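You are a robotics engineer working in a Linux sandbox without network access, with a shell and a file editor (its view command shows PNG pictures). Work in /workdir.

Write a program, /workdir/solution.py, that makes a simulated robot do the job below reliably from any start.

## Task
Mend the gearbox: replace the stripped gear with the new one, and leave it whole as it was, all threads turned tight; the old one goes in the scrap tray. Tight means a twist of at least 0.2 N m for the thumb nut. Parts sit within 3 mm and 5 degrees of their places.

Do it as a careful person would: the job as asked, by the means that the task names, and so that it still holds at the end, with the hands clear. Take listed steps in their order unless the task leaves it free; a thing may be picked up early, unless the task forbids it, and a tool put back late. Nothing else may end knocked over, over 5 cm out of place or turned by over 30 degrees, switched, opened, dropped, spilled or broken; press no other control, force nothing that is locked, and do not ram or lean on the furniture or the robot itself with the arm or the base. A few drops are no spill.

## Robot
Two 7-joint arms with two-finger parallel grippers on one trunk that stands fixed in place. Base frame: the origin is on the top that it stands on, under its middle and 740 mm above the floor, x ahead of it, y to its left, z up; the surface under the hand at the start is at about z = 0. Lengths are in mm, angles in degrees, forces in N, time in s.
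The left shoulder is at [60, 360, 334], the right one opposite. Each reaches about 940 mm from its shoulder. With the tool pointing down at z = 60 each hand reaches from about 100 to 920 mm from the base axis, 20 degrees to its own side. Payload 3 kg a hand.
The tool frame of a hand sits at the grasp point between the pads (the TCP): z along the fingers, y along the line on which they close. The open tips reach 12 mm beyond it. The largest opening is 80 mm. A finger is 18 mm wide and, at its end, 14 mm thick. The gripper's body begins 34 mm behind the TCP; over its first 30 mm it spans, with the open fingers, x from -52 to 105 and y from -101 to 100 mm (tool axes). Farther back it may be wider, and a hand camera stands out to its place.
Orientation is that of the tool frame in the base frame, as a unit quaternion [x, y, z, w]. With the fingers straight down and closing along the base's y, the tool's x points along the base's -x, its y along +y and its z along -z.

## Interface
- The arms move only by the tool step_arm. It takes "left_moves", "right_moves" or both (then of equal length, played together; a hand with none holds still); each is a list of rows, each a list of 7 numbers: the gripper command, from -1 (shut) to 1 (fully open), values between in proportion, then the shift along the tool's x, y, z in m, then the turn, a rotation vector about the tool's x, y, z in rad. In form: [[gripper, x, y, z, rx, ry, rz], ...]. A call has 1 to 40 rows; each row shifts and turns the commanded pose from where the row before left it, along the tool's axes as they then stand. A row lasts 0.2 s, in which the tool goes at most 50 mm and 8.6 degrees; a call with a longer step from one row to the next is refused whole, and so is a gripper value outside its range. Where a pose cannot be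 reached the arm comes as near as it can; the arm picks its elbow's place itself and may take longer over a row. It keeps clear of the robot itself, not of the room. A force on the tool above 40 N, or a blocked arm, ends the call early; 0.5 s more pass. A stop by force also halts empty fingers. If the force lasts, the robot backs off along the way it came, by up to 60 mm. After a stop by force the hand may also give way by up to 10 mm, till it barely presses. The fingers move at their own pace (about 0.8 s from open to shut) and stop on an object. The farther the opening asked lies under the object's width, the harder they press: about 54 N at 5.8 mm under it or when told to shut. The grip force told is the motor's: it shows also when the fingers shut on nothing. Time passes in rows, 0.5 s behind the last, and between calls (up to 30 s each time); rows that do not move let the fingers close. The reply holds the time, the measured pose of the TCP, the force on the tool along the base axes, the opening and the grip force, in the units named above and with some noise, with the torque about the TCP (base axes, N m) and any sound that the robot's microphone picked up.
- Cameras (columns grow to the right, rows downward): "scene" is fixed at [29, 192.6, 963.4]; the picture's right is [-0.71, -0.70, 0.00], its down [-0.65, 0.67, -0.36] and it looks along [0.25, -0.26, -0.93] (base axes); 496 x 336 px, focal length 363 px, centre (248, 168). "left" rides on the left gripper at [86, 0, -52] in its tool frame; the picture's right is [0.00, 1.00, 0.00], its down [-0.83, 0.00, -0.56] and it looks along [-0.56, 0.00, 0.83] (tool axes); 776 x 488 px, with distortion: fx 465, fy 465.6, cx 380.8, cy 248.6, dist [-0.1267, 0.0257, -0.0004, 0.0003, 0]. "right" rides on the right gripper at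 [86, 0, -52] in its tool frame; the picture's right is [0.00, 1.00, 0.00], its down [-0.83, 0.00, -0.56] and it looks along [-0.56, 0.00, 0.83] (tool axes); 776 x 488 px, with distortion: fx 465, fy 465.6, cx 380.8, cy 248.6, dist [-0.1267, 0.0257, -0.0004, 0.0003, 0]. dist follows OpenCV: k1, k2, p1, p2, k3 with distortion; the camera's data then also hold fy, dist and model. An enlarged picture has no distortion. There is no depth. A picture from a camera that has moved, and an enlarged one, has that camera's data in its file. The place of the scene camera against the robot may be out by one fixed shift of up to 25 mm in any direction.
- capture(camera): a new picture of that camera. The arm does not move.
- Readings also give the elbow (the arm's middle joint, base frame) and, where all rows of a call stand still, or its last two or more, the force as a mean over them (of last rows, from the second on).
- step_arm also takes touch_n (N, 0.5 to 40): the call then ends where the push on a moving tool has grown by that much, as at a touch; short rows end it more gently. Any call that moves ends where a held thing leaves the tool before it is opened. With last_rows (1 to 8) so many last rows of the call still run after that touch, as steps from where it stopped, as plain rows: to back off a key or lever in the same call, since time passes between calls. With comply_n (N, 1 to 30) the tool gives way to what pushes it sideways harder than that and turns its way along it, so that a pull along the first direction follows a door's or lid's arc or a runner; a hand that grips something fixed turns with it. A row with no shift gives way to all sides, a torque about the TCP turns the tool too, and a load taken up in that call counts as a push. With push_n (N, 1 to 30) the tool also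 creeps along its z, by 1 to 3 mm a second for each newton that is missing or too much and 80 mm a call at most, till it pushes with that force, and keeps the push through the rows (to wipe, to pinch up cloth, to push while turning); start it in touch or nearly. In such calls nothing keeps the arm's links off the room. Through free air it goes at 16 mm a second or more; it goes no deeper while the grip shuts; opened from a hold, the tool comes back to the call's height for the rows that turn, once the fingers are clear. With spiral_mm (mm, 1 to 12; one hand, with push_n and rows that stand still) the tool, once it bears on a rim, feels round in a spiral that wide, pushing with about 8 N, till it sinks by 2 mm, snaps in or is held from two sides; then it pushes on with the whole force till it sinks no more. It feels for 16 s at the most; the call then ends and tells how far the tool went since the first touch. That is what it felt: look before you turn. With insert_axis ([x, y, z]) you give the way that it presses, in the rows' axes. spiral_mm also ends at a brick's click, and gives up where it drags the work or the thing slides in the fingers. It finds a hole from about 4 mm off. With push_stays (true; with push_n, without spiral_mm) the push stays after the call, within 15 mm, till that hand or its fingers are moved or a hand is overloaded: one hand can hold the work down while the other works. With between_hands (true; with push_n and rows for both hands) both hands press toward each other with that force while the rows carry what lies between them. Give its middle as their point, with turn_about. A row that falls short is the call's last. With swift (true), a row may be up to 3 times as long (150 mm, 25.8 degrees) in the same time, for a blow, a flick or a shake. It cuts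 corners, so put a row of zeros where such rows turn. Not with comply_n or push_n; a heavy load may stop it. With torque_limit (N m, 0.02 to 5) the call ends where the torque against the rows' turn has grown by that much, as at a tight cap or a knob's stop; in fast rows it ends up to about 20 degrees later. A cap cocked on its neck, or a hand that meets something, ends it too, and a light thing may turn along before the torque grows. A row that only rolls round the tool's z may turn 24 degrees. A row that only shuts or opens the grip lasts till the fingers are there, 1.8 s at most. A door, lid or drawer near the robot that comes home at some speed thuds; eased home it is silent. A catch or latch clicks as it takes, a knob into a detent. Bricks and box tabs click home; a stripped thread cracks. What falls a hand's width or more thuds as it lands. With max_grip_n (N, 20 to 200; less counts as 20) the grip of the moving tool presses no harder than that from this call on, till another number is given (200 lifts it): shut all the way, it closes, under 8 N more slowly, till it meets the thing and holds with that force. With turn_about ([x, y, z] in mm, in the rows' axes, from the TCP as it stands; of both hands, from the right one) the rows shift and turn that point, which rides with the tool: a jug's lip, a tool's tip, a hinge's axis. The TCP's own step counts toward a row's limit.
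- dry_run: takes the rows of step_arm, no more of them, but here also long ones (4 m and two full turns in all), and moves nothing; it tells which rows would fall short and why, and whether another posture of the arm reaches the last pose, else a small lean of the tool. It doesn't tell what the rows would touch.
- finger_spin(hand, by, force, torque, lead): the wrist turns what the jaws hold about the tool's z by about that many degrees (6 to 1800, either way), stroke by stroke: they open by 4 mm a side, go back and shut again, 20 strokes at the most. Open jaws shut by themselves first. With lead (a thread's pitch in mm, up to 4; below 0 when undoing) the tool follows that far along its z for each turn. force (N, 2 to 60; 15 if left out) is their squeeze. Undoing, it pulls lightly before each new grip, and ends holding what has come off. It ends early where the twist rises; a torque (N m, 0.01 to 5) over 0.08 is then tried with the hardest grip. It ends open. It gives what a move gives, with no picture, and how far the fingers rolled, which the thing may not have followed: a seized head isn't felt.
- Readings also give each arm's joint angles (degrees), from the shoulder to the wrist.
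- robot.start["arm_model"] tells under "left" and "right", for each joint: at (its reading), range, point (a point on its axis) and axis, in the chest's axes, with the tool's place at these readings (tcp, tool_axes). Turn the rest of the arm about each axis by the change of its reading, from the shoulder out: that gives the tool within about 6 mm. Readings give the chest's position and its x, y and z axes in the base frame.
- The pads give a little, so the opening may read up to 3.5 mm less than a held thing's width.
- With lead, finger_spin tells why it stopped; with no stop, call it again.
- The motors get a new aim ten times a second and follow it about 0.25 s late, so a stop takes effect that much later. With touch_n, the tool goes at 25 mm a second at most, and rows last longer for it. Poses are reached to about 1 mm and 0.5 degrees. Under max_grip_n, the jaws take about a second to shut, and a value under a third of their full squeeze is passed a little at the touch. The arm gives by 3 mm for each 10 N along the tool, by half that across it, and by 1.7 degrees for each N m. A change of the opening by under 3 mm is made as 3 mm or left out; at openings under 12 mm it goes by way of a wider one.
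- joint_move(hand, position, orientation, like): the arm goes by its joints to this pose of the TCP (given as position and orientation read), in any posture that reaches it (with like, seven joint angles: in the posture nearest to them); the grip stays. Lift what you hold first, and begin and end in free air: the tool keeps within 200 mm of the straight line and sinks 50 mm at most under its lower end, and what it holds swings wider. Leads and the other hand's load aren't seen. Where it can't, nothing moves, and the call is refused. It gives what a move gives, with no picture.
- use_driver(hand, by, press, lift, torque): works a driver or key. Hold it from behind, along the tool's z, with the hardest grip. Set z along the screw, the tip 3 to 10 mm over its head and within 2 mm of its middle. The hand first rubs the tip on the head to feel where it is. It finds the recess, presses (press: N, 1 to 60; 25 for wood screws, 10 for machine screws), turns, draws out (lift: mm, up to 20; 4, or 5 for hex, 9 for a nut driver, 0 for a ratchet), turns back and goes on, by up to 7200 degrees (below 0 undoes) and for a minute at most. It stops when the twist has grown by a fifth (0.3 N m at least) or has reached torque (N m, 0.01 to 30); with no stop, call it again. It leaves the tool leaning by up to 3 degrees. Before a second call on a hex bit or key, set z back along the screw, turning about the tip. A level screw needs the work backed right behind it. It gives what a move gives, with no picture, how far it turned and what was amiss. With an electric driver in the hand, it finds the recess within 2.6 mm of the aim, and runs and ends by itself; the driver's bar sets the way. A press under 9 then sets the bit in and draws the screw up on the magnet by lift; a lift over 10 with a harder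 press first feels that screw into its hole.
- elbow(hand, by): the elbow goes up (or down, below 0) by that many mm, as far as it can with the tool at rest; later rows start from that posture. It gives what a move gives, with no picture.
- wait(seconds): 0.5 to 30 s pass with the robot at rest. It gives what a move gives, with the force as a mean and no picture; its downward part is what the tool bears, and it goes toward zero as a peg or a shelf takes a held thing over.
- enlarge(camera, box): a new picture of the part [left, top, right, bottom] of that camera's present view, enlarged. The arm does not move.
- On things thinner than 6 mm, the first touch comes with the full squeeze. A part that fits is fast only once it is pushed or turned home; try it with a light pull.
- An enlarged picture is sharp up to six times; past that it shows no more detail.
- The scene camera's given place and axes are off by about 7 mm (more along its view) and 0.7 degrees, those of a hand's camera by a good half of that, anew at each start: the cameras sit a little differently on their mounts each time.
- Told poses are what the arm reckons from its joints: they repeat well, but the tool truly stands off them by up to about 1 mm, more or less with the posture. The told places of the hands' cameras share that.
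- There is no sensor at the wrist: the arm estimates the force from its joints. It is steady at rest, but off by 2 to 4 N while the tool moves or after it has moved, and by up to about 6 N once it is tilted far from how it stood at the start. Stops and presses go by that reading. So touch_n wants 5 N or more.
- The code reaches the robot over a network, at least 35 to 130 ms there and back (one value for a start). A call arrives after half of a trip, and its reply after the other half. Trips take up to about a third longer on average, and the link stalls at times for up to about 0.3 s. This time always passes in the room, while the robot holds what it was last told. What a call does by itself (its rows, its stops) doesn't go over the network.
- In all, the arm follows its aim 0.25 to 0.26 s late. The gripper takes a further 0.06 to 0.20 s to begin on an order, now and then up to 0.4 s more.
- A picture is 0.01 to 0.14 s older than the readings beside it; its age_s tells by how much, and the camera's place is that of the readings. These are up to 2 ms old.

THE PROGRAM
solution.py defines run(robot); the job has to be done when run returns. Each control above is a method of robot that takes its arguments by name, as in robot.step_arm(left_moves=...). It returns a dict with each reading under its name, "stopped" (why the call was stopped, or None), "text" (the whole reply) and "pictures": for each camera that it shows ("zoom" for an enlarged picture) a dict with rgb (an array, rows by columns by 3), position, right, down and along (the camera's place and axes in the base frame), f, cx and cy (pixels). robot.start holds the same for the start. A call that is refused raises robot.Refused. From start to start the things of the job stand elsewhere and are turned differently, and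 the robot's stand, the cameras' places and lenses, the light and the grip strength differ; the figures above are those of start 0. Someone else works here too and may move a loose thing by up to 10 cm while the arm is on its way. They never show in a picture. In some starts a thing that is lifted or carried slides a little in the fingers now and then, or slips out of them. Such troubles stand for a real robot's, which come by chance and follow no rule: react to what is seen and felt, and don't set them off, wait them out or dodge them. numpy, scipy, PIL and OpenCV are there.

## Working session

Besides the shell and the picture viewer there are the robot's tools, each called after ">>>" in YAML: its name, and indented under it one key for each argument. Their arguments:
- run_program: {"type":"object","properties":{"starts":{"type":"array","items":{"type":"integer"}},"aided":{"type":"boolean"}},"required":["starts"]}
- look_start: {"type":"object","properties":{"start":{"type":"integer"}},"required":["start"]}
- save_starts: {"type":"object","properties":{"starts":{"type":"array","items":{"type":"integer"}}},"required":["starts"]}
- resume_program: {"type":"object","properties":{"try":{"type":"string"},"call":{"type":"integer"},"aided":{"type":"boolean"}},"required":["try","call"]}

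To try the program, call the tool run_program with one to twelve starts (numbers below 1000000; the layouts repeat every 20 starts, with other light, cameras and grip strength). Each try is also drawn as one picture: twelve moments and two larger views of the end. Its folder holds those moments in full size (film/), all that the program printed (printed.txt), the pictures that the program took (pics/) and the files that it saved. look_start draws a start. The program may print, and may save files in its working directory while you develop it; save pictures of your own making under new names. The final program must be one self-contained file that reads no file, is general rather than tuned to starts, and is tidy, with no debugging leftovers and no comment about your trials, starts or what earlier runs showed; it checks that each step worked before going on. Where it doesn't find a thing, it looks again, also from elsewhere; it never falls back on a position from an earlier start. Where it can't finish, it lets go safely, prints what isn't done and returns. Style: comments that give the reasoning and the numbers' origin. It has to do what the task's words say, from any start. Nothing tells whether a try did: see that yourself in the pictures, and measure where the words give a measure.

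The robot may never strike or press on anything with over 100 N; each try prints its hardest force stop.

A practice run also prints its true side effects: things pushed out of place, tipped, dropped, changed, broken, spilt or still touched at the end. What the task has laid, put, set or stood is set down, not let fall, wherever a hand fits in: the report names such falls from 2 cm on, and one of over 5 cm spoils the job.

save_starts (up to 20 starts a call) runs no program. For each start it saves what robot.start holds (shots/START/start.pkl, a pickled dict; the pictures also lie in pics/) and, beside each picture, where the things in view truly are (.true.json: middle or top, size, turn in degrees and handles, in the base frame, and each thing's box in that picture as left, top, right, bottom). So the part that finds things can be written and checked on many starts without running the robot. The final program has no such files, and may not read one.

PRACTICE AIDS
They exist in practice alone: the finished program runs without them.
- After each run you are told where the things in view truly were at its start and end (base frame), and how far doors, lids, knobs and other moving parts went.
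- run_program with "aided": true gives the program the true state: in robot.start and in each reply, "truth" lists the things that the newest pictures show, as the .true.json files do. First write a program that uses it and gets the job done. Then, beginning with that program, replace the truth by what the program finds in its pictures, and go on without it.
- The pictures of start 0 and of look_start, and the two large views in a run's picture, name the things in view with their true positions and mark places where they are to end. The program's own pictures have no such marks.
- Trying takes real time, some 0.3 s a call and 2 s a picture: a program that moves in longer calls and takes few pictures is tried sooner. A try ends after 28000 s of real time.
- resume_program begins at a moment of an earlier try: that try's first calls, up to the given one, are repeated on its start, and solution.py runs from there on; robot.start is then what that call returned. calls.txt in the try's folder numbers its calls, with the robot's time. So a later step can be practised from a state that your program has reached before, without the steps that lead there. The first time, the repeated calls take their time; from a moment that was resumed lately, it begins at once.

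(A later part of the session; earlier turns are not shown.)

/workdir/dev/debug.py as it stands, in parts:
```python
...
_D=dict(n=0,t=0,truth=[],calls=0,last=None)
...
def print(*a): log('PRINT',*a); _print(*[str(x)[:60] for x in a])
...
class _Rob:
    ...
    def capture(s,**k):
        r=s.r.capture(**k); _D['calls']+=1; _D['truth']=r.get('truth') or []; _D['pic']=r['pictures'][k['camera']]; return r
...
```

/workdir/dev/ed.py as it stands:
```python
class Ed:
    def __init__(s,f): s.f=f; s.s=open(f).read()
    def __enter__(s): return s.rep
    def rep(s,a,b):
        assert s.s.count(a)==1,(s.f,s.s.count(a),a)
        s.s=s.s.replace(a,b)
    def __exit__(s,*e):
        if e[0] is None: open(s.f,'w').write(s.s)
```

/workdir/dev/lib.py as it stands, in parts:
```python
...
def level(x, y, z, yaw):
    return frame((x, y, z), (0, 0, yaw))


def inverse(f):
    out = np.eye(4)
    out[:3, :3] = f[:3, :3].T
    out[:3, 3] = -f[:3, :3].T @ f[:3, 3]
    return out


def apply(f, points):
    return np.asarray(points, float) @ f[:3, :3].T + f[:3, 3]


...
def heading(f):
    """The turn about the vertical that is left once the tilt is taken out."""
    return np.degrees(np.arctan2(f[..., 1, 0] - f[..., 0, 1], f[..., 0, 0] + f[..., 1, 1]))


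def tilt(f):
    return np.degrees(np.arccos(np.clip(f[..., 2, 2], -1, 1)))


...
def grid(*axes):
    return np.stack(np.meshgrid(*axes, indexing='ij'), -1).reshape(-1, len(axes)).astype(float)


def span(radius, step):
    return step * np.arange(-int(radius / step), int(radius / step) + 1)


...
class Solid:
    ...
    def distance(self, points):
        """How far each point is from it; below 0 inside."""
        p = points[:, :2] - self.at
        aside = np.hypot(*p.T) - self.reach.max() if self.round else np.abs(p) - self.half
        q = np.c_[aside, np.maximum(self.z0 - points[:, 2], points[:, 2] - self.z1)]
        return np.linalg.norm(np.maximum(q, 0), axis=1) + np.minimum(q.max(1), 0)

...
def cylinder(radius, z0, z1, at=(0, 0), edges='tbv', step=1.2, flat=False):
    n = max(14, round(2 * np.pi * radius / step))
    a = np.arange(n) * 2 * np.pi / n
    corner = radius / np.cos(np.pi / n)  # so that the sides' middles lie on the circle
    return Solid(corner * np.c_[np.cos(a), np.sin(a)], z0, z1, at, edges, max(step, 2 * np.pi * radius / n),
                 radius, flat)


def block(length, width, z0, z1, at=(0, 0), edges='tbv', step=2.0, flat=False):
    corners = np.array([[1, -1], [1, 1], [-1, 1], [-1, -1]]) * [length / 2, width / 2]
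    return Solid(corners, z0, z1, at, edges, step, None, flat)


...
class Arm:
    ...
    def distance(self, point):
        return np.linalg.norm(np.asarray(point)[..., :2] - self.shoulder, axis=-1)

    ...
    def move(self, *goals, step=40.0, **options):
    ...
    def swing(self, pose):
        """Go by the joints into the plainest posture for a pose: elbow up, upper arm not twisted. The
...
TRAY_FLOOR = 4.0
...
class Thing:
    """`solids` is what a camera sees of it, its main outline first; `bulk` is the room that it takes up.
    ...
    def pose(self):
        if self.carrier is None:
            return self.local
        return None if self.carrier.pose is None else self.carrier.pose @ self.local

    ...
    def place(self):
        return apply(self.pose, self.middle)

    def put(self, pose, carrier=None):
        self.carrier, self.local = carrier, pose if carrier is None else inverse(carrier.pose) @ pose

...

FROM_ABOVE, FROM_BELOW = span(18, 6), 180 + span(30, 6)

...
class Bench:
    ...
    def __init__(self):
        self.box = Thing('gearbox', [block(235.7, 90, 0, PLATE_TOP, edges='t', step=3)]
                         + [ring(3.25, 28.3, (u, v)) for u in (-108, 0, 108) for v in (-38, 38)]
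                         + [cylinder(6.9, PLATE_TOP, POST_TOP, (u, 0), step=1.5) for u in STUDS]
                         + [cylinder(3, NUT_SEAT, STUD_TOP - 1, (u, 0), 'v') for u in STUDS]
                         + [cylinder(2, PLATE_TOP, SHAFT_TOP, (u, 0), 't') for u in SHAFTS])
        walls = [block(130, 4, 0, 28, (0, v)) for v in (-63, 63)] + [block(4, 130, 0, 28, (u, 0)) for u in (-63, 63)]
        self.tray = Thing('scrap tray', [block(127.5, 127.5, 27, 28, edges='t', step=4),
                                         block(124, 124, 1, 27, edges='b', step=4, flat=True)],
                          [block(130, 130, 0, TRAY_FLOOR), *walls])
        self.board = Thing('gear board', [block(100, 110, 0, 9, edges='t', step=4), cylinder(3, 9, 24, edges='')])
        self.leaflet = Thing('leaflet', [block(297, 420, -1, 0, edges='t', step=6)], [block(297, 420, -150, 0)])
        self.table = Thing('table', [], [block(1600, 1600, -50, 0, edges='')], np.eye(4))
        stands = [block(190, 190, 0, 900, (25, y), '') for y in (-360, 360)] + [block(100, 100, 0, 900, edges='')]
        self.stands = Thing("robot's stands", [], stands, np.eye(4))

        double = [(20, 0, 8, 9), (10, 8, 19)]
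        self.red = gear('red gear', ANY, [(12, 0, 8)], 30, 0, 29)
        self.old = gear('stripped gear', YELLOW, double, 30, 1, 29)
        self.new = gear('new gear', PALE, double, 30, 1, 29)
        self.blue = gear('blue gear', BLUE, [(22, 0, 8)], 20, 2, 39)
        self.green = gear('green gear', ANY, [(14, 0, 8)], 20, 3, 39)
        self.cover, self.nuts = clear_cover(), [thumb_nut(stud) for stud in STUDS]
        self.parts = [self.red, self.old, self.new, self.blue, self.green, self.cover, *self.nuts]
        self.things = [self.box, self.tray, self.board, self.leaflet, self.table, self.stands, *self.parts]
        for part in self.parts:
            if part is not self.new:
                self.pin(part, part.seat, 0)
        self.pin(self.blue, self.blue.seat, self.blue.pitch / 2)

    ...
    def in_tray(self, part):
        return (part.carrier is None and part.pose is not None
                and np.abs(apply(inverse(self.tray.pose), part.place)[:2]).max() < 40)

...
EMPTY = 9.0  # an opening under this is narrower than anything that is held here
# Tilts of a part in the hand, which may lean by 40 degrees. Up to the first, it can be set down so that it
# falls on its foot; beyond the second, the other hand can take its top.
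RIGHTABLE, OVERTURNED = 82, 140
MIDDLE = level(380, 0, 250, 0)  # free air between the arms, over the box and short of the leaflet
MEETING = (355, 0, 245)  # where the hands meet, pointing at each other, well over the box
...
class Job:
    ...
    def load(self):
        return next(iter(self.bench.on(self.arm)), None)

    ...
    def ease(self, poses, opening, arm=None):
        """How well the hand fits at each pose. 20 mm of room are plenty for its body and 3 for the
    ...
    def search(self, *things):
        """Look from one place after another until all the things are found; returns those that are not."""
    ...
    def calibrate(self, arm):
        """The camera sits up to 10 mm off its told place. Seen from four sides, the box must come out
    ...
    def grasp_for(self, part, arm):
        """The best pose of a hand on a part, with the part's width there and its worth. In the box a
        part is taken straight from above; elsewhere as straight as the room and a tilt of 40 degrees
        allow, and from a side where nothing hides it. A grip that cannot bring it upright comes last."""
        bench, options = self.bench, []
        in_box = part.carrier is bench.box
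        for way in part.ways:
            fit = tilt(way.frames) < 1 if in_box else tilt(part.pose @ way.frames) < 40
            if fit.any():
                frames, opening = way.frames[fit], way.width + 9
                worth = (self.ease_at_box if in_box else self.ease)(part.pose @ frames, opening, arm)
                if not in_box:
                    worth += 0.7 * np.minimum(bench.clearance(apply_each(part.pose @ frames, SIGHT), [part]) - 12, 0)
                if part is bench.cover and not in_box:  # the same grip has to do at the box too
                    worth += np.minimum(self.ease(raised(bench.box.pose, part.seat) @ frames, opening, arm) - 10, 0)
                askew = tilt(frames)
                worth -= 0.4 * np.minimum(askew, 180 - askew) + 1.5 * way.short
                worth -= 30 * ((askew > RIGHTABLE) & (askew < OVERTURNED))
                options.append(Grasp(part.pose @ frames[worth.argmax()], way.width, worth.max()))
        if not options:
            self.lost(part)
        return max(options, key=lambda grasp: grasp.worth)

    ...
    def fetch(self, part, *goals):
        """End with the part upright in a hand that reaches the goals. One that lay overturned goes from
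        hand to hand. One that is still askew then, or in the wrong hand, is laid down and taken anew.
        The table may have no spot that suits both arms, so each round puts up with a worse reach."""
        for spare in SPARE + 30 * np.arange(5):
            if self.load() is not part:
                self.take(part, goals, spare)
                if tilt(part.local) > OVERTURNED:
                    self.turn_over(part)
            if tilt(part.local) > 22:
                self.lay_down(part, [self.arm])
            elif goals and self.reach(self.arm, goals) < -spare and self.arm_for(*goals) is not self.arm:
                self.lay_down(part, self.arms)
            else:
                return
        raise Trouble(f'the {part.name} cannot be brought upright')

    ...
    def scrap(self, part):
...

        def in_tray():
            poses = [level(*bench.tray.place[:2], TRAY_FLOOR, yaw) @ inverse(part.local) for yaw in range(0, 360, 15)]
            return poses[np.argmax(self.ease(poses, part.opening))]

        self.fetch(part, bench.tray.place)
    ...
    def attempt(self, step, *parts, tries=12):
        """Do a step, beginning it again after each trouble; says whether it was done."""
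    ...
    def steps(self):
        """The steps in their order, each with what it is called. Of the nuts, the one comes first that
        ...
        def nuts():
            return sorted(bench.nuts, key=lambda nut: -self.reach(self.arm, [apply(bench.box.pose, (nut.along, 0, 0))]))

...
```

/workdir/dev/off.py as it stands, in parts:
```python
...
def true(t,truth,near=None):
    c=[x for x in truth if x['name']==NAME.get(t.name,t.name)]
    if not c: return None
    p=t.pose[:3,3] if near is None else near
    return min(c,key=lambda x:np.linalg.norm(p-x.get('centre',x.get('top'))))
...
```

```bash
cd /workdir/dev; cat > /tmp/e1.py <<'EOF'
from ed import Ed
with Ed('see.py') as rep:
    rep('''        stands = [block(190, 190, 0, 900, (25, y), '') for y in (-360, 360)] + [block(100, 100, 0, 900, edges='')]
        self.stands = Thing("robot's stands", [], stands, np.eye(4))
''','''        # The mast and the arms' feet; the robot lets no hand come within 100 mm of a shoulder's axis either.
        stands = [block(100, 100, 0, 900, edges='')]
        for y in (-360, 360):
            stands += [block(190, 190, 0, 900, (25, y), ''), cylinder(100, 0, 900, (60, y), '')]
        self.stands = Thing("robot's stands", [], stands, np.eye(4))
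''')
    rep('FROM_ABOVE, FROM_BELOW = span(18, 6), 180 + span(30, 6)','FROM_ABOVE, FROM_BELOW = span(30, 6), 180 + span(30, 6)')
EOF
PYTHONPATH=.:$PYTHONPATH python /tmp/e1.py; cat core.py arm.py see.py job.py > lib.py; cat debug.py | head -70; cat > /tmp/g1.py <<'EOF'
import pickle,sys,importlib,time
import numpy as np
class Rb:
    start=pickle.load(open('/workdir/shots/17/start.pkl','rb'))
for name in ('final_v1','lib'):
    M=importlib.import_module(name)
    job=M.Job(Rb); b=job.bench
    b.box.put(M.level(388,-55,0,-89)); b.tray.put(M.level(296,242,0,-80)); b.board.put(M.level(324,-244,0,-95))
    print(name)
    for xy in ((185,-323),(195,-323),(205,-340),(215,-300),(230,-360),(200,-250),(150,-230),(120,-60),(130,0),(276,-301)):
        b.new.put(M.level(*xy,9 if xy==(276,-301) else 0,0))
        t=time.time()
        for arm in job.arms:
            g=job.grasp_for(b.new,arm)
            print(xy,arm.side,'yaw %.0f tilt %.0f z %.1f worth %.0f stand %.0f'%(M.heading(g.pose),M.tilt(g.pose),g.pose[2,3],g.worth,b.stands.distance(M.apply(g.pose,M.BODY))),end=' | ')
        print('%.1fs'%(time.time()-t))
EOF
PYTHONPATH=.:$PYTHONPATH python /tmp/g1.py
```

```text
# ================= dev only
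import pickle as _pk, time as _tm, traceback as _tb
np.set_printoptions(suppress=True,precision=2,linewidth=220)
_D=dict(n=0,t=0,truth=[],calls=0,last=None)
_print=print
def log(*a):
    with open('log.txt','a') as f: _print(f"[{_D['calls']} {_D['t']:.0f}s]",*a,file=f)
def print(*a): log('PRINT',*a); _print(*[str(x)[:60] for x in a])
_order=Arm.order
def _o(self,control,**k):
    def c(**k):
        r=control(**k); _D['t']=r['time_s']; _D['calls']+=1; _D['r']=r
        for l in r.get('text','').split('\n'):
            if 'out of reach' in l or 'sound' in l or 'heard' in l or 'micro' in l: log('TEXT',l[:200])
        return r
    s=_order(self,c,**k); r=_D['r']; rows=k.pop(self.side+'_moves',None)
    log(f'   {self.side[0]}',f'n={len(rows)} {k or ""}' if rows else 'JM',self.pose[:3,3].round(1),f'yaw {heading(self.pose):.1f} tilt {tilt(self.pose):.1f} w {self.width} F',r[self.side+'_ft_force'],'T',self.twist,'j',np.round(self.joints).astype(int),'ely',round(r[self.side+'_elbow'][1]),('STOP '+s[:110]) if s else ''); return s
Arm.order=_o
class _Rob:
    def __init__(s,r): s.r=r; s.start=r.start; s.Refused=r.Refused
    def capture(s,**k):
        r=s.r.capture(**k); _D['calls']+=1; _D['truth']=r.get('truth') or []; _D['pic']=r['pictures'][k['camera']]; return r
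    def __getattr__(s,n): return getattr(s.r,n)
def _state(job):
    b=job.bench
    return [(t.name,'box' if t.carrier is b.box else 'hand' if t.carrier else None,None if t.local is None else t.local.copy()) for t in b.things]
_look=Arm.look
def _l(self):
    v=_look(self); _D['n']+=1; log('LOOK',_D['n']); job=_D['job']
    _pk.dump(dict(pic={k:x for k,x in _D['pic'].items() if k!='rgb'},side=self.side,pose=self.pose,mount=self.mount,mounts=[a.mount for a in job.arms],width=self.width,calibrated=self.calibrated,truth=_D['truth'],calls=_D['calls'],
        state=_state(job)),open(f"v{_D['n']:03}.pkl",'wb'))
    cv2.imwrite(f"v{_D['n']:03}.png",v.rgb[:,:,::-1]); return v
Arm.look=_l
_NAME={'gearbox':'gearbox base','cover':'clear cover','scrap tray':'scrap','leaflet':'gearbox leaflet'}
def _err(t):
    if t.local is None: return ''
    c=[x for x in _D['truth'] if x['name']==_NAME.get(t.name,t.name)]
    p=apply(t.pose,(0,0,{'gearbox':38.5,'scrap tray':4,'gear board':12,'leaflet':0}.get(t.name,t.high[2]/2)))
    if not c: return f'at {p.round(1)} tilt {tilt(t.pose):.1f}'
    x=min(c,key=lambda x:np.linalg.norm(p-x.get('centre',x.get('top'))))
    return f"at {p.round(0)} err {(p-x.get('centre',x.get('top'))).round(1)} yaw {wrap(heading(t.pose)-x['yaw'],getattr(t,'pitch',360) or 1e-3):.1f} tilt {tilt(t.pose):.1f}/{x.get('tilt')}"
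_bf=best_fit
def best_fit(*a):
    r=_bf(*a); _D['sh'].append(round(float(r.share),2)); return r
def _wrap_see(name):
    f=getattr(Bench,name)
    def g(self,view,*a):
        outer=_D.get('sh'); _D['sh']=[]; t0=_tm.process_time(); r=f(self,view,*a)
        t=a[0] if a and isinstance(a[0],Thing) else self.tray if name=='see_tray' else self.box
        if outer is None: log(' ',name,t.name,bool(r),_err(t),f'h {t.local[2,3]-t.seat:.1f}' if name=='see_fitted' else '',numbers(t.local).round(1) if name=='see_held' else '',f'{_tm.process_time()-t0:.1f}s',str(_D['sh']).replace("'",'').replace(' ','')[:150])
        else: outer.append(t.name[:3]+str(max(_D['sh'],default=0)))
        _D['sh']=outer; return r
    setattr(Bench,name,g)
for _n in [n for n in vars(Bench) if n.startswith('see_') or n=='find']: _wrap_see(_n)
def _wrap_step(name):
    f=getattr(Job,name)
    def g(self,*a,**k):
        if name not in('feel_down','grasp_for'): log(name.upper(),*[x.name for x in a if isinstance(x,Thing)])
        r=f(self,*a,**k)
        if name in('feel_down','slide_on','wring'): log('  ->',name,np.round(r,2))
        if name=='grasp_for': log('    grasp',a[1].side[0],round(r[2]),r[0][:3,3].round(),f'yaw {heading(r[0]):.0f} tilt {tilt(r[0]):.0f} askew {tilt(inverse(r[0])@a[0].pose):.0f} w {r[1]:.0f} body',self.bench.clearance(apply(r[0],BODY)).round(),'tips',self.bench.clearance(apply(r[0],fingers(r[1]+9))).round(1))
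        return r
    setattr(Job,name,g)
for _n in 'survey calibrate search set_aside scrap refit screw_on unscrew slide_on sway pick_up set_down retire feel_down turn_over inspect leave back_off grasp_for wring straighten'.split(): _wrap_step(_n)
_init=Job.__init__
def _i(self,robot): _init(self,robot); _D['job']=self
Job.__init__=_i
_run=run
final_v1
(185, -323) left yaw 180 tilt 6 z 33.0 worth 18 stand 18 | (185, -323) right yaw 180 tilt 18 z 32.6 worth -22 stand 28 | 0.2s
(195, -323) left yaw 180 tilt 0 z 33.0 worth 23 stand 20 | (195, -323) right yaw 170 tilt 18 z 32.6 worth -18 stand 21 | 0.2s
(205, -340) left yaw 180 tilt 0 z 33.0 worth 23 stand 30 | (205, -340) right yaw 170 tilt 18 z 32.6 worth -18 stand 31 | 0.2s
(215, -300) left yaw -160 tilt 0 z 33.0 worth 23 stand 25 | (215, -300) right yaw 170 tilt 18 z 32.6 worth -14 stand 40 | 0.2s
(230, -360) left yaw -160 tilt 0 z 33.0 worth 23 stand 27 | (230, -360) right yaw 0 tilt 18 z 32.6 worth -10 stand 23 | 0.2s
(200, -250) left yaw -150 tilt 0 z 33.0 worth 23 stand 25 | (200, -250) right yaw -170 tilt 12 z 32.8 worth -13 stand 39 | 0.2s
(150, -230) left yaw -140 tilt 18 z 32.6 worth 4 stand 10 | (150, -230) right yaw -140 tilt 18 z 32.6 worth -27 stand 10 | 0.3s
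(120, -60) left yaw 180 tilt 6 z 33.0 worth 20 stand 23 | (120, -60) right yaw 180 tilt 6 z 33.0 worth 9 stand 23 | 0.3s
(130, 0) left yaw 180 tilt 0 z 33.0 worth 22 stand 25 | (130, 0) right yaw 180 tilt 0 z 33.0 worth 22 stand 25 | 0.3s
(276, -301) left yaw -120 tilt 0 z 42.0 worth 24 stand 40 | (276, -301) right yaw 20 tilt 18 z 41.6 worth 1 stand 40 | 0.2s
lib
(185, -323) left yaw -150 tilt 30 z 34.6 worth -17 stand 4 | (185, -323) right yaw 180 tilt 30 z 34.6 worth -44 stand 2 | 0.5s
(195, -323) left yaw -160 tilt 24 z 35.1 worth -2 stand 10 | (195, -323) right yaw 170 tilt 30 z 34.6 worth -34 stand 4 | 0.5s
(205, -340) left yaw -170 tilt 18 z 32.6 worth 3 stand 10 | (205, -340) right yaw 170 tilt 30 z 34.6 worth -25 stand 17 | 0.5s
(215, -300) left yaw -160 tilt 6 z 33.0 worth 19 stand 19 | (215, -300) right yaw -170 tilt 12 z 32.8 worth -19 stand 21 | 0.5s
(230, -360) left yaw -170 tilt 6 z 33.0 worth 20 stand 20 | (230, -360) right yaw 160 tilt 24 z 35.1 worth -12 stand 30 | 0.4s
(200, -250) left yaw -150 tilt 0 z 33.0 worth 23 stand 24 | (200, -250) right yaw -160 tilt 12 z 32.8 worth -14 stand 27 | 0.5s
(150, -230) left yaw -130 tilt 24 z 35.1 worth 6 stand 17 | (150, -230) right yaw -140 tilt 24 z 35.1 worth -21 stand 17 | 0.6s
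(120, -60) left yaw 180 tilt 6 z 33.0 worth 20 stand 23 | (120, -60) right yaw 180 tilt 6 z 33.0 worth 9 stand 23 | 0.7s
(130, 0) left yaw 180 tilt 0 z 33.0 worth 22 stand 25 | (130, 0) right yaw 180 tilt 0 z 33.0 worth 22 stand 25 | 0.7s
(276, -301) left yaw -120 tilt 0 z 42.0 worth 24 stand 21 | (276, -301) right yaw 20 tilt 30 z 43.6 worth 2 stand 40 | 0.4s
```

```bash
cd /workdir/dev; sed -n 70,100p debug.py; cat > x5.py <<'EOF'

def run(robot):
    _D['sh']=None
    robot=_Rob(robot)
    robot.start['pictures']={s: robot.capture(camera=s)['pictures'][s] for s in ('left','right')}
    job=Job(robot); L,R=job.arms; b=job.bench
    b.box.put(level(388,-54,0,-89)); b.tray.put(level(296,242,0,-80)); b.board.put(level(324,-244,0,-95))
    b.new.put(level(185,-323,0,-142)); b.blue.put(level(181,-85,0,-69)); b.cover.put(level(238,-29,0,-60))
    b.nuts[0].put(level(252,86,0,0)); b.nuts[1].put(level(238,-155,0,0)); b.old.put(level(295,243,4,15))
    L.move(L.gate); L.swing(MIDDLE)
    job.search(b.leaflet,b.cover)
    for arm in (R,L): job.calibrate(arm)
    for name,*step in list(job.steps())[7:9]:
        if not job.attempt(*step):
            print(f'Not done: {name}'); break
    job.attempt(job.leave,tries=4)
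EOF
cat lib.py debug.py x5.py > ../solution.py; python -m py_compile ../solution.py
```

```text
_run=run
def run(robot):
    try: _run(_Rob(robot))
    except Exception: log(_tb.format_exc()); _print(_tb.format_exc()[-300:])
    log('END')
```

>>> resume_program:
  try: "045_start217"
  call: 234
  aided: true

```text
start 217: the program ran to its end; ended at 857 s after 82 calls; force stops 0; side effects: none; picture: runs/049_start217/film.png
truly, at the start (base frame, mm): gearbox base middle [388.0, -55.0, 39.0], turned -89.0 degrees; red gear middle [387.0, 8.0, 44.0], turned -89.0 degrees; new gear middle [276.0, -301.0, 22.0], turned -124.0 degrees; blue gear middle [388.0, -72.0, 49.0], turned -89.0 degrees; green gear middle [389.0, -117.0, 49.0], turned -89.0 degrees; clear cover middle [388.0, -55.0, 70.0], turned -89.0 degrees; thumb nut middle [387.0, 47.0, 72.0], turned -89.0 degrees; thumb nut middle [389.0, -157.0, 72.0], turned -89.0 degrees; stripped gear middle [391.0, -31.0, 44.0], turned -89.0 degrees; scrap top [296.0, 242.0, 4.0], turned -80.0 degrees; gearbox leaflet middle [583.0, -43.0, 133.0], turned -88.0 degrees; gear board middle [324.0, -244.0, 12.0], turned -95.0 degrees; scrap tray middle [296.0, 242.0, 14.0], turned -80.0 degrees
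truly, at the end (base frame, mm): gearbox base middle [388.0, -54.0, 39.0], turned -89.0 degrees; red gear middle [387.0, 9.0, 44.0], turned -89.0 degrees; new gear middle [388.0, -31.0, 44.0], turned 19.0 degrees; blue gear middle [388.0, -72.0, 49.0], turned -88.0 degrees; green gear middle [389.0, -116.0, 49.0], turned -89.0 degrees; clear cover middle [238.0, -29.0, 10.0], turned -60.0 degrees; thumb nut middle [252.0, 86.0, 7.0], turned -119.0 degrees; thumb nut middle [238.0, -155.0, 7.0], turned -145.0 degrees; stripped gear middle [295.0, 243.0, 19.0], turned 15.0 degrees; scrap top [296.0, 242.0, 4.0], turned -80.0 degrees
```

```bash
cd /workdir; cp dev/final_v1.py solution.py; cat runs/049*/printed.txt; grep -n "REFIT" -A75 runs/049*/log.txt | cut -c1-230 | head -120
```

```text
53:[36 764s] REFIT new gear
54-[36 764s]     grasp l -17 [ 190. -321.   35.] yaw -152 tilt 30 askew 30 w 18 body 3.0 tips 0.8
55-[36 764s]     grasp r -46 [ 190. -322.   35.] yaw -172 tilt 30 askew 30 w 18 body 3.0 tips 0.8
56-[36 764s]     grasp l -17 [ 190. -321.   35.] yaw -152 tilt 30 askew 30 w 18 body 3.0 tips 0.8
57-[37 768s]    l n=11  [ 216.1 -306.7   87.8] yaw -152.1 tilt 30.3 w 26.4 F [0.8, -1.0, 0.8] T 0.01 j [ 40  49  37  99   6  36 -91] ely 142 
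58-[38 768s] LOOK 11
59-[38 768s]   see_loose new gear True at [ 187. -322.   16.] err [1.7 0.7 0.6] yaw -0.3 tilt 0.2/0   3.0s [0.81,0.81,0.81,0.26,0.39,0.19,0.22,0.2,0.2,0.21,0.23,0.21,0.18,0.16,0.2,0.21,0.22,0.63]
60-[38 768s]     grasp l -14 [ 191. -321.   36.] yaw -168 tilt 24 askew 24 w 18 body 2.0 tips 1.6
61-[39 773s]    l n=7 {'touch_n': 12} [ 203.3 -318.9   62.7] yaw -167.9 tilt 24.0 w 26.4 F [2.2, -1.2, -0.5] T -0.05 j [ 46  54  33  89  -4  46 -97] ely 114 
62-[40 775s]    l n=8 {'touch_n': 8} [ 190.6 -321.3   36.3] yaw -168.4 tilt 24.0 w 26.4 F [1.8, -0.5, 2.8] T -0.11 j [ 48  57  32  88  -4  44 -97] ely 105 
63-[40 775s] PICK_UP new gear
64-[41 776s]    l n=1 {'max_grip_n': 40} [ 190.7 -321.3   36.4] yaw -168.4 tilt 24.0 w 16.4 F [1.9, -0.5, 3.1] T -0.08 j [ 48  57  32  88  -4  44 -97] ely 105 
65-[42 778s]    l n=6 {'touch_n': 10} [ 190.4 -321.4   55.7] yaw -168.4 tilt 24.0 w 16.4 F [0.1, 0.1, -0.9] T -0.05 j [ 48  54  32  89  -3  45 -97] ely 109 
66-[43 778s] LOOK 12
67-[43 778s]   see_held new gear True at [ 186. -322.   35.] err [1.5 0.8 0.7] yaw -0.4 tilt 0.1/0  [-11.    0.1 -34.5  35.3   3.  166.5] 0.2s [0.82]
68-[43 778s] SET_DOWN new gear
69-[44 782s]    l n=9  [ 185.2 -222.    72.2] yaw -140.2 tilt 24.3 w 16.4 F [1.5, 0.9, 0.3] T 0.14 j [ 39  37  36 123   9  18 -81] ely 170 
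70-[45 783s]    l n=2  [ 185.1 -221.2   50.3] yaw -140.3 tilt 24.1 w 16.4 F [1.0, -0.2, 1.8] T -0.02 j [ 40  40  34 123   8  16 -81] ely 160 
71-[46 785s]    l n=9 {'touch_n': 6} [ 184.9 -221.4   36.7] yaw -139.8 tilt 23.6 w 16.4 F [-1.3, -2.7, 0.9] T -0.26 j [ 42  41  33 122   7  15 -81] ely 154 STOP stopped in row 9 (left hand): the force on the tool changed by as muc
72-[46 785s]   -> feel_down 0.69
73-[47 786s]    l n=1  [ 185.  -221.4   36.5] yaw -139.7 tilt 23.9 w 26.4 F [-0.2, -1.0, 0.6] T -0.19 j [ 41  42  33 122   7  15 -81] ely 154 
74-[48 788s]    l n=4  [ 204.2 -205.2   91.6] yaw -139.7 tilt 23.8 w 26.4 F [0.5, -2.1, -1.1] T -0.14 j [ 34  33  38 126   9  21 -82] ely 191 
75-[49 788s] LOOK 13
76-[49 788s]   see_loose new gear True at [ 182. -224.   16.] err [1.2 1.  0.8] yaw -0.4 tilt 0.1/0   2.7s [0.85,0.85,0.85,0.3,0.31,0.16,0.21,0.26,0.25,0.17,0.18,0.27,0.23,0.23,0.24,0.17,0.18,0.66]
77-[49 788s]     grasp l 24 [ 182. -224.   34.] yaw -139 tilt 0 askew 0 w 18 body 21.0 tips 2.0
78-[49 788s]     grasp r -10 [ 184. -223.   33.] yaw -159 tilt 18 askew 18 w 18 body 22.0 tips 0.8
79-[49 788s]     grasp l 24 [ 182. -224.   34.] yaw -139 tilt 0 askew 0 w 18 body 21.0 tips 2.0
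80-[50 793s]    l n=7  [ 181.8 -224.    93.5] yaw -139.6 tilt 0.1 w 26.4 F [-1.1, -2.5, -2.3] T 0.12 j [ 63  30  15 117 -13  35 -52] ely 149 
81-[51 793s] LOOK 14
82-[51 793s]   see_loose new gear True at [ 182. -224.   16.] err [0.8 0.8 1. ] yaw -0.5 tilt 0.1/0   3.1s [0.83,0.84,0.83,0.29,0.31,0.27,0.28,0.21,0.24,0.2,0.26,0.24,0.31,0.18,0.19,0.16,0.2,0.75]
83-[51 793s]     grasp l 24 [ 182. -224.   34.] yaw -139 tilt 0 askew 0 w 18 body 21.0 tips 2.0
84-[52 799s]    l n=6 {'touch_n': 12} [ 181.5 -224.8   64.5] yaw -139.6 tilt 0.1 w 26.4 F [0.3, -0.8, 0.6] T 0.11 j [ 64  34  14 116 -15  32 -51] ely 135 
85-[53 801s]    l n=8 {'touch_n': 8} [ 182.  -223.7   33.5] yaw -139.1 tilt 0.1 w 26.4 F [0.6, -2.0, -2.4] T 0.11 j [ 65  37  13 115 -16  29 -50] ely 121 
86-[53 801s] PICK_UP new gear
87-[54 802s]    l n=1 {'max_grip_n': 40} [ 182.  -223.7   33.6] yaw -139.1 tilt 0.1 w 16.7 F [0.6, -2.0, -2.1] T 0.12 j [ 65  37  13 115 -16  29 -50] ely 121 
88-[55 804s]    l n=6 {'touch_n': 10} [ 182.1 -223.7   53.6] yaw -139.1 tilt 0.1 w 16.7 F [0.6, -1.0, -1.9] T -0.2 j [ 64  35  14 116 -15  31 -50] ely 130 
89-[55 804s] SLIDE_ON new gear
90-[56 809s]    l n=23  [388.  -30.8 107.9] yaw -6.7 tilt 0.6 w 16.7 F [0.1, -2.0, -0.3] T -0.02 j [ 63  17 -13 135   9  28  37] ely 218 
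91-[57 809s] LOOK 15
92-[57 809s]   see_box gearbox True at [388. -53.  39.] err [ 0.3  1.  -0.2] yaw -0.1 tilt 0.3/0   0.2s [0.76,red0.82,gre0.89]
93-[57 809s]   see_held new gear True at [388. -31.  90.] err [-0.6  1.1  0.9] yaw 0.1 tilt 0.6/1  [  0.5   0.1 -33.   -0.    0.  169.8] 0.2s [0.85]
94-[58 811s]    l n=2  [388.  -30.9 100.6] yaw -7.3 tilt 0.2 w 16.7 F [0.0, -0.5, -1.1] T 0.09 j [ 63  18 -13 135   8  28  37] ely 213 
95-[59 811s]    l n=1  [388.  -29.5  98.8] yaw -6.8 tilt 0.6 w 16.7 F [0.4, -1.4, -0.6] T -0.05 j [ 63  18 -12 136   9  26  36] ely 213 
96-[60 816s]    l n=20 {'touch_n': 6} [387.3 -30.5  62.7] yaw -6.7 tilt 0.3 w 16.7 F [-0.6, -0.8, -0.1] T 0.07 j [ 62  23 -10 134  11  23  35] ely 191 STOP stopped in row 20 (left hand): the force on the tool changed by as much as
97-[60 816s]   -> feel_down 0.48
98-[60 816s]   -> slide_on 0.48
99-[61 817s]    l n=1  [387.3 -30.5  62.7] yaw -7.2 tilt 0.3 w 16.7 F [-1.1, -0.3, 0.8] T 0.02 j [ 62  23 -10 135  11  23  35] ely 191 
100-[62 818s]    l n=1  [387.3 -30.4  62.6] yaw -7.2 tilt 0.3 w 26.7 F [-1.0, -0.2, 0.6] T 0.05 j [ 62  23 -10 135  11  23  35] ely 191 
101-[63 819s]    l n=4  [387.3 -29.9 122.1] yaw -7.3 tilt 0.3 w 26.7 F [-1.0, 0.8, -1.9] T -0.12 j [ 63  14 -13 136   7  30  38] ely 228 
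102-[64 819s] LOOK 16
103-[64 819s]   see_box gearbox True at [388. -53.  39.] err [ 0.4  0.9 -0.3] yaw -0.3 tilt 0.5/0   0.3s [0.77,red0.79,new0.77,gre0.91]
104-[64 819s]   see_fitted new gear True at [388. -31.  44.] err [0.1 0.5 0. ] yaw -0.7 tilt 0.5/0 h 0.0  0.0s [0.77]
105:[64 819s] REFIT blue gear
106-[64 819s]     grasp l 26 [181. -85.  23.] yaw -119 tilt 0 askew 0 w 18 body 31.0 tips 3.0
107-[64 819s]     grasp r 14 [181. -82.  25.] yaw 91 tilt 18 askew 18 w 18 body 20.0 tips 3.1
108-[64 819s]     grasp l 26 [181. -85.  23.] yaw -119 tilt 0 askew 0 w 18 body 31.0 tips 3.0
109-[65 825s]    l n=18  [181.6 -85.   84.8] yaw -119.1 tilt 0.3 w 26.7 F [0.0, -2.2, -1.5] T -0.1 j [ 64  14  10 144  -6  21 -40] ely 212 
110-[66 825s] LOOK 17
111-[66 825s]   see_loose blue gear True at [182. -85.  11.] err [0.9 0.2 0.6] yaw -7.9 tilt 0.1/0   1.7s [0.91,0.92,0.92,0.32,0.92,0.25,0.26,0.25,0.3,0.16,0.19,0.2,0.22,0.21,0.26,0.24,0.22,0.92]
112-[66 825s]     grasp l 26 [182. -85.  24.] yaw -115 tilt 0 askew 0 w 18 body 33.0 tips 3.0
113-[67 829s]    l n=7 {'touch_n': 12} [181.6 -83.9  52.4] yaw -114.8 tilt 0.1 w 26.7 F [0.1, -1.0, 0.0] T 0.05 j [ 66  20   7 144  -9  17 -34] ely 187 
114-[68 831s]    l n=8 {'touch_n': 8} [181.8 -85.   23.5] yaw -115.3 tilt 0.1 w 26.7 F [0.0, -0.4, -1.4] T -0.12 j [ 67  25   5 142 -11  13 -33] ely 165 
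115-[68 831s] PICK_UP blue gear
116-[69 832s]    l n=1 {'max_grip_n': 40} [181.9 -85.1  23.4] yaw -115.4 tilt 0.1 w 16.7 F [-0.2, -0.6, -1.8] T -0.11 j [ 67  25   5 142 -11  13 -33] ely 165 
117-[70 834s]    l n=6 {'touch_n': 10} [182.7 -85.4  43.6] yaw -115.3 tilt 0.1 w 16.7 F [-0.1, -1.7, -1.2] T -0.04 j [ 66  22   7 143 -10  16 -34] ely 181 
118-[70 834s] SLIDE_ON blue gear
119-[71 838s]    l n=15  [388.4 -69.3  98.4] yaw -135.3 tilt 0.5 w 16.7 F [-0.3, -0.1, 0.7] T 0.12 j [ 44  21   8 129  -5  29 -79] ely 219 
120-[72 838s] LOOK 18
121-[72 838s]   see_box gearbox True at [389. -53.  39.] err [ 0.6  1.1 -0.3] yaw 0.3 tilt 0.4/0   0.3s [0.82,red0.91,new0.88,gre0.77]
122-[72 838s]   see_held blue gear True at [389. -69.  86.] err [0.9 1.  0.7] yaw -7.8 tilt 0.7/1  [ -0.7   0.1 -22.7  -0.2  -0.1 120.3] 0.1s [0.89]
123-[73 839s]    l n=3  [388.3 -70.4  90.6] yaw -135.3 tilt 0.5 w 16.7 F [1.1, -1.3, -1.2] T 0.2 j [ 44  22   8 129  -5  28 -79] ely 215 
124-[74 840s]    l n=1  [388.9 -70.8  89.3] yaw -135.3 tilt 0.1 w 16.7 F [-0.6, -1.7, -1.0] T 0.15 j [ 45  23   7 129  -6  29 -78] ely 213 
125-[75 844s]    l n=16 {'touch_n': 6} [388.6 -71.2  62.4] yaw -134.9 tilt 0.1 w 16.7 F [0.6, -2.5, 1.0] T 0.04 j [ 45  27   7 128  -7  26 -77] ely 201 STOP stopped in row 16 (left hand): the force on the tool changed by as much a
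126-[75 844s]   -> feel_down 0.43
127-[75 844s]   -> slide_on 0.43
128-[76 845s]    l n=1  [388.6 -71.3  62.4] yaw -134.9 tilt 0.1 w 26.7 F [0.9, -3.0, 0.4] T 0.04 j [ 45  27   7 128  -7  26 -77] ely 201 
129-[77 846s]    l n=4  [388.3 -70.9 122.2] yaw -134.9 tilt 0.1 w 26.7 F [-0.2, 0.4, -2.9] T 0.02 j [ 44  18   9 129  -5  33 -78] ely 229 
130-[78 846s] LOOK 19
131-[78 846s]   see_box gearbox True at [389. -53.  39.] err [0.7 0.6 0.3] yaw 0.1 tilt 0.3/0   0.4s [0.84,red0.86,new0.87,blu0.9,gre0.87]
132-[78 846s]   see_fitted blue gear True at [389. -71.  50.] err [1.1 1.1 0.9] yaw 7.8 tilt 0.3/0 h 0.0  0.0s [0.9]
133-[78 846s] LEAVE
134-[78 846s] STRAIGHTEN
135-[79 852s]    l n=21  [380.9   0.5 250.5] yaw 0.0 tilt 0.3 w 26.7 F [-0.6, -0.6, -1.4] T -0.18 j [ 46  -5   2 137   0  48  48] ely 318 
136-[80 853s]    l JM [380.5  -0.3 250.4] yaw 0.0 tilt 0.2 w 26.7 F [-2.2, -0.3, -0.5] T 0.01 j [ 37  -5  11 137   1  48  47] ely 315 
137-[80 853s] RETIRE
138-[81 855s]    l JM [369.7 345.4 370.1] yaw 0.0 tilt 0.1 w 26.7 F [0.9, -2.5, -2.2] T -0.14 j [  3 -46   0 153   0  72   3] ely 368 
139-[82 856s]    l n=7  [300.4 344.4 620.2] yaw 0.0 tilt 0.1 w 26.7 F [0.0, -1.9, -0.8] T -0.03 j [  3 -47   0 116   0 111   3] ely 367 
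```

```bash
cd /workdir/dev; cat > /tmp/e2.py <<'EOF'
from ed import Ed
with Ed('job.py') as rep:
    rep('''# Tilts of a part in the hand, which may lean by 40 degrees. Up to the first, it can be set down so that it
# falls on its foot; beyond the second, the other hand can take its top.
RIGHTABLE, OVERTURNED = 82, 140
''','''# Tilts of a part in the hand, which may lean by 40 degrees. Up to the first, it goes on its pin as it is held; up to
# the second, it can be set down so that it falls on its foot; beyond the third, the other hand can take its top.
UPRIGHT, RIGHTABLE, OVERTURNED = 22, 82, 140
''')
    rep('''        allow, and from a side where nothing hides it. A grip that cannot bring it upright comes last."""''',
        '''        allow, and from a side where nothing hides it. A grip that needs a second one counts for less, and
        one that cannot bring the part upright comes last."""''')
    rep('''                worth -= 30 * ((askew > RIGHTABLE) & (askew < OVERTURNED))''',
        '''                worth -= 8 * (askew > UPRIGHT) + 30 * ((askew > RIGHTABLE) & (askew < OVERTURNED))''')
    rep('''            if tilt(part.local) > 22:''','''            if tilt(part.local) > UPRIGHT:''')
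EOF
PYTHONPATH=.:$PYTHONPATH python /tmp/e2.py; cat core.py arm.py see.py job.py > lib.py
cat > /tmp/g2.py <<'EOF'
import pickle,sys,importlib,time,glob,json
import numpy as np
mods={n:importlib.import_module(n) for n in ('final_v1','lib')}
rng=np.random.default_rng(0)
diff=tot=0
for s in range(20):
    class Rb: start=pickle.load(open(f'/workdir/shots/{s}/start.pkl','rb'))
    T={}
    for f in glob.glob(f'/workdir/shots/{s}/**/*.true.json',recursive=True):
        j=json.load(open(f)); L=j if isinstance(j,list) else j.get('things',j)
        for t in L: T[t['name']]=t
    if not all(k in T for k in ('gearbox base','new gear','scrap','gear board')): print(s,'missing',list(T)); continue
    c=lambda n: T[n].get('centre',T[n].get('top'))[:2]
    out=[]
    for n,M in mods.items():
        job=M.Job(Rb); b=job.bench
        b.box.put(M.level(*c('gearbox base'),0,T['gearbox base']['yaw'])); b.tray.put(M.level(*c('scrap'),0,T['scrap']['yaw'])); b.board.put(M.level(*c('gear board'),0,T['gear board']['yaw']))
        b.new.put(M.level(*c('new gear'),9,0))
        r=[]
        for arm in job.arms:
            g=job.grasp_for(b.new,arm); r.append('%s y%.0f t%.0f w%.0f'%(arm.side[0],M.heading(g.pose),M.tilt(g.pose),g.worth))
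            job.arm=arm
            poses=[M.level(*b.tray.place[:2],4+33,y) for y in range(0,360,15)]; e=job.ease(poses,27); r.append('tray %d:%.0f'%(15*e.argmax(),e.max()))
        out.append(' '.join(r))
    rr=lambda p: round(min(np.hypot(p[0]-60,p[1]-y) for y in(360,-360)))
    print(s,'r new',rr(c('new gear')),'tray',rr(c('scrap')),'|',out[0],'' if out[0]==out[1] else '\n                        -> '+out[1])
EOF
PYTHONPATH=.:$PYTHONPATH python /tmp/g2.py;  PYTHONPATH=.:$PYTHONPATH python /tmp/g1.py | tail -10
```

```text
0 r new 237 tray 235 | l y-150 t0 w23 tray 300:-1 r y40 t18 w3 tray 120:26 
1 r new 334 tray 224 | l y-110 t0 w24 tray 315:-3 r y60 t6 w19 tray 120:26 
                        -> l y-110 t0 w24 tray 270:-4 r y60 t6 w19 tray 90:25
2 r new 251 tray 225 | l y-120 t0 w24 tray 300:-3 r y50 t18 w6 tray 120:26 
                        -> l y-120 t0 w24 tray 255:-4 r y50 t18 w6 tray 120:26
3 r new 288 tray 250 | l y-80 t0 w23 tray 300:2 r y50 t18 w14 tray 120:26 
4 r new 317 tray 290 | l y-130 t0 w24 tray 300:10 r y60 t12 w16 tray 105:26 
5 r new 246 tray 288 | l y-120 t0 w24 tray 285:10 r y10 t18 w5 tray 45:21 
6 r new 288 tray 303 | l y-110 t0 w22 tray 270:13 r y10 t18 w14 tray 105:26 
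7 r new 236 tray 290 | l y-120 t0 w24 tray 285:10 r y10 t18 w3 tray 105:26 
8 r new 369 tray 297 | l y-100 t0 w24 tray 300:11 r y70 t0 w24 tray 105:26 
9 r new 351 tray 314 | l y-110 t0 w24 tray 285:15 r y50 t6 w21 tray 105:26 
10 missing ['gearbox base', 'new gear', 'blue gear', 'green gear', 'clear cover', 'thumb nut', 'gearbox leaflet', 'scrap tray']
11 missing ['gearbox base', 'red gear', 'new gear', 'blue gear', 'green gear', 'clear cover', 'thumb nut', 'stripped gear', 'scrap', 'gearbox leaflet', 'scrap tray']
12 r new 393 tray 265 | l y-100 t0 w24 tray 285:5 r y60 t0 w24 tray 120:26 
13 r new 272 tray 244 | l y-110 t0 w24 tray 300:1 r y30 t18 w10 tray 120:26 
14 r new 303 tray 328 | l y-110 t0 w24 tray 285:18 r y30 t12 w14 tray 120:26 
15 r new 302 tray 379 | l y-130 t0 w24 tray 285:26 r y-30 t18 w13 tray 105:26 
16 missing ['gearbox base', 'red gear', 'new gear', 'blue gear', 'green gear', 'clear cover', 'thumb nut', 'stripped gear', 'scrap', 'gearbox leaflet', 'scrap tray']
17 r new 224 tray 264 | l y-120 t0 w24 tray 285:5 r y20 t18 w1 tray 120:26 
18 r new 242 tray 223 | l y-130 t0 w24 tray 300:-3 r y50 t18 w4 tray 120:26 
19 missing ['gearbox base', 'red gear', 'new gear', 'blue gear', 'green gear', 'clear cover', 'thumb nut', 'stripped gear', 'scrap', 'gearbox leaflet']
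(185, -323) left yaw -150 tilt 30 z 34.6 worth -25 stand 4 | (185, -323) right yaw 180 tilt 30 z 34.6 worth -52 stand 2 | 0.6s
(195, -323) left yaw -160 tilt 18 z 35.5 worth -4 stand 4 | (195, -323) right yaw 170 tilt 30 z 34.6 worth -42 stand 4 | 0.6s
(205, -340) left yaw -170 tilt 18 z 32.6 worth 3 stand 10 | (205, -340) right yaw 170 tilt 30 z 34.6 worth -33 stand 17 | 0.6s
(215, -300) left yaw -160 tilt 6 z 33.0 worth 19 stand 19 | (215, -300) right yaw -170 tilt 12 z 32.8 worth -19 stand 21 | 0.5s
(230, -360) left yaw -170 tilt 6 z 33.0 worth 20 stand 20 | (230, -360) right yaw 160 tilt 18 z 32.6 worth -12 stand 23 | 0.5s
(200, -250) left yaw -150 tilt 0 z 33.0 worth 23 stand 24 | (200, -250) right yaw -160 tilt 12 z 32.8 worth -14 stand 27 | 0.6s
(150, -230) left yaw -140 tilt 18 z 32.6 worth 4 stand 10 | (150, -230) right yaw -140 tilt 18 z 32.6 worth -27 stand 10 | 0.7s
(120, -60) left yaw 180 tilt 6 z 33.0 worth 20 stand 23 | (120, -60) right yaw 180 tilt 6 z 33.0 worth 9 stand 23 | 0.7s
(130, 0) left yaw 180 tilt 0 z 33.0 worth 22 stand 25 | (130, 0) right yaw 180 tilt 0 z 33.0 worth 22 stand 25 | 0.8s
(276, -301) left yaw -120 tilt 0 z 42.0 worth 24 stand 21 | (276, -301) right yaw 20 tilt 18 z 41.6 worth 1 stand 36 | 0.4s
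```

```bash
cd /workdir/runs; for r in 0[34]*; do [ -f $r/printed.txt ] && grep -H "has moved\|not in its place\|missed\|slipped\|cannot\|nowhere" $r/printed.txt; done | grep -v "^04[3679]\|^048" | sed 's/.printed.txt:/ /' | awk '{r=$1; $1=""; k=r $0; if(!(k in s)){s[k]=1; c[$0]++}} END{for(x in c) print c[x],x}' | sort -rn; grep -l "tray was not" */printed.txt; grep -l "gearbox was not" */printed.txt
```

```text
30  the thumb nut slipped out of the fingers
25  the cover slipped out of the fingers
21  the new gear slipped out of the fingers
20  the blue gear slipped out of the fingers
16  the stripped gear slipped out of the fingers
9  the cover has moved
8  the new gear has moved
8  the blue gear has moved
7  the thumb nut was not in its place
7  the thumb nut has moved
6  the cover was not in its place
5  the new gear was not in its place
5  the left hand cannot get there
4  the stripped gear has moved
4  the right hand cannot get there
4  the fingers missed the blue gear
3  the stripped gear was not in its place
3  the scrap tray was not in its place
3  the fingers missed the cover
2  the stripped gear is nowhere to be seen
2  the gearbox was not in its place
2  the fingers missed the new gear
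1  the thumb nut cannot be brought upright
1  the scrap tray is nowhere to be seen
1  the new gear is nowhere to be seen
1  the new gear cannot be brought upright
1  the fingers missed the thumb nut
1  the fingers missed the stripped gear
1  the cover is nowhere to be seen
1  the blue gear was not in its place
1  the blue gear is nowhere to be seen
037_start8/printed.txt
038_start13/printed.txt
038_start19/printed.txt
027_start12/printed.txt
027_start15/printed.txt
034_start12/printed.txt
041_start117/printed.txt
```

```bash
cd /workdir/dev; cat > /tmp/e3.py <<'EOF'
from ed import Ed
with Ed('job.py') as rep:
    rep('''        def in_tray():
            poses = [level(*bench.tray.place[:2], TRAY_FLOOR, yaw) @ inverse(part.local) for yaw in range(0, 360, 15)]
            return poses[np.argmax(self.ease(poses, part.opening))]
''','''        def in_tray():  # off its middle only where the hand has no room there
            spots = grid(span(20, 20), span(20, 20), range(0, 360, 15))
            poses = [level(*bench.tray.place[:2] + (x, y), TRAY_FLOOR, yaw) @ inverse(part.local) for x, y, yaw in spots]
            return poses[np.argmax(self.ease(poses, part.opening) - 0.5 * np.linalg.norm(spots[:, :2], axis=1))]
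''')
EOF
PYTHONPATH=.:$PYTHONPATH python /tmp/e3.py; cat core.py arm.py see.py job.py > lib.py; awk 'length>120{print FILENAME": "FNR}' lib.py; cat build_sab.sh; cat sab.py | head -60
```

```text
lib.py: 1381
#!/bin/bash
cd /workdir/dev; ./build.sh >/dev/null
{ cat lib.py debug.py; echo "SAB_SEED='$1'; SAB_N=${2:-2}; SAB_PARTS=${3:-[('thumb nut',4),('cover',2),('blue gear',2),('stripped gear',1),('new gear',1)]}"; cat sab.py; } > ../solution.py
python -m py_compile ../solution.py

# ================= dev only: own deliberate drops, to practise the recovery
import random as _rd
_play=Arm.play
def _p(self,rows,**k):
    job=_D['job']; part=job.load() if job.arm is self else None
    if 'rng' not in _D:
        _D['rng']=_rd.Random(str(self.robot.start['left_position'])+str(self.robot.start['right_position'])+SAB_SEED)
        _D['plan']={(n,_D['rng'].randrange(c)) for n,c in _D['rng'].sample(SAB_PARTS,SAB_N)}; _D['cnt']={}
        log('PLAN',_D['plan'])
    if part and len(rows)>=7 and not k and not _D.get('busy'):
        n=_D['cnt'].get(part.name,0); _D['cnt'][part.name]=n+1
        if (part.name,n) in _D['plan']:
            cut=_D['rng'].randrange(2,len(rows)-1)
            up=[[self.width/40-1+0.5]+r[1:] for r in rows[cut:cut+2]]
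            _play(self,rows[:cut]+up+[up[0][:1]+[0]*6]*2); _play(self,[self.row()])
            log('PRINT DROP',part.name,self.pose[:3,3].round())
            return 'the held thing left the tool'
    return _play(self,rows,**k)
Arm.play=_p
```

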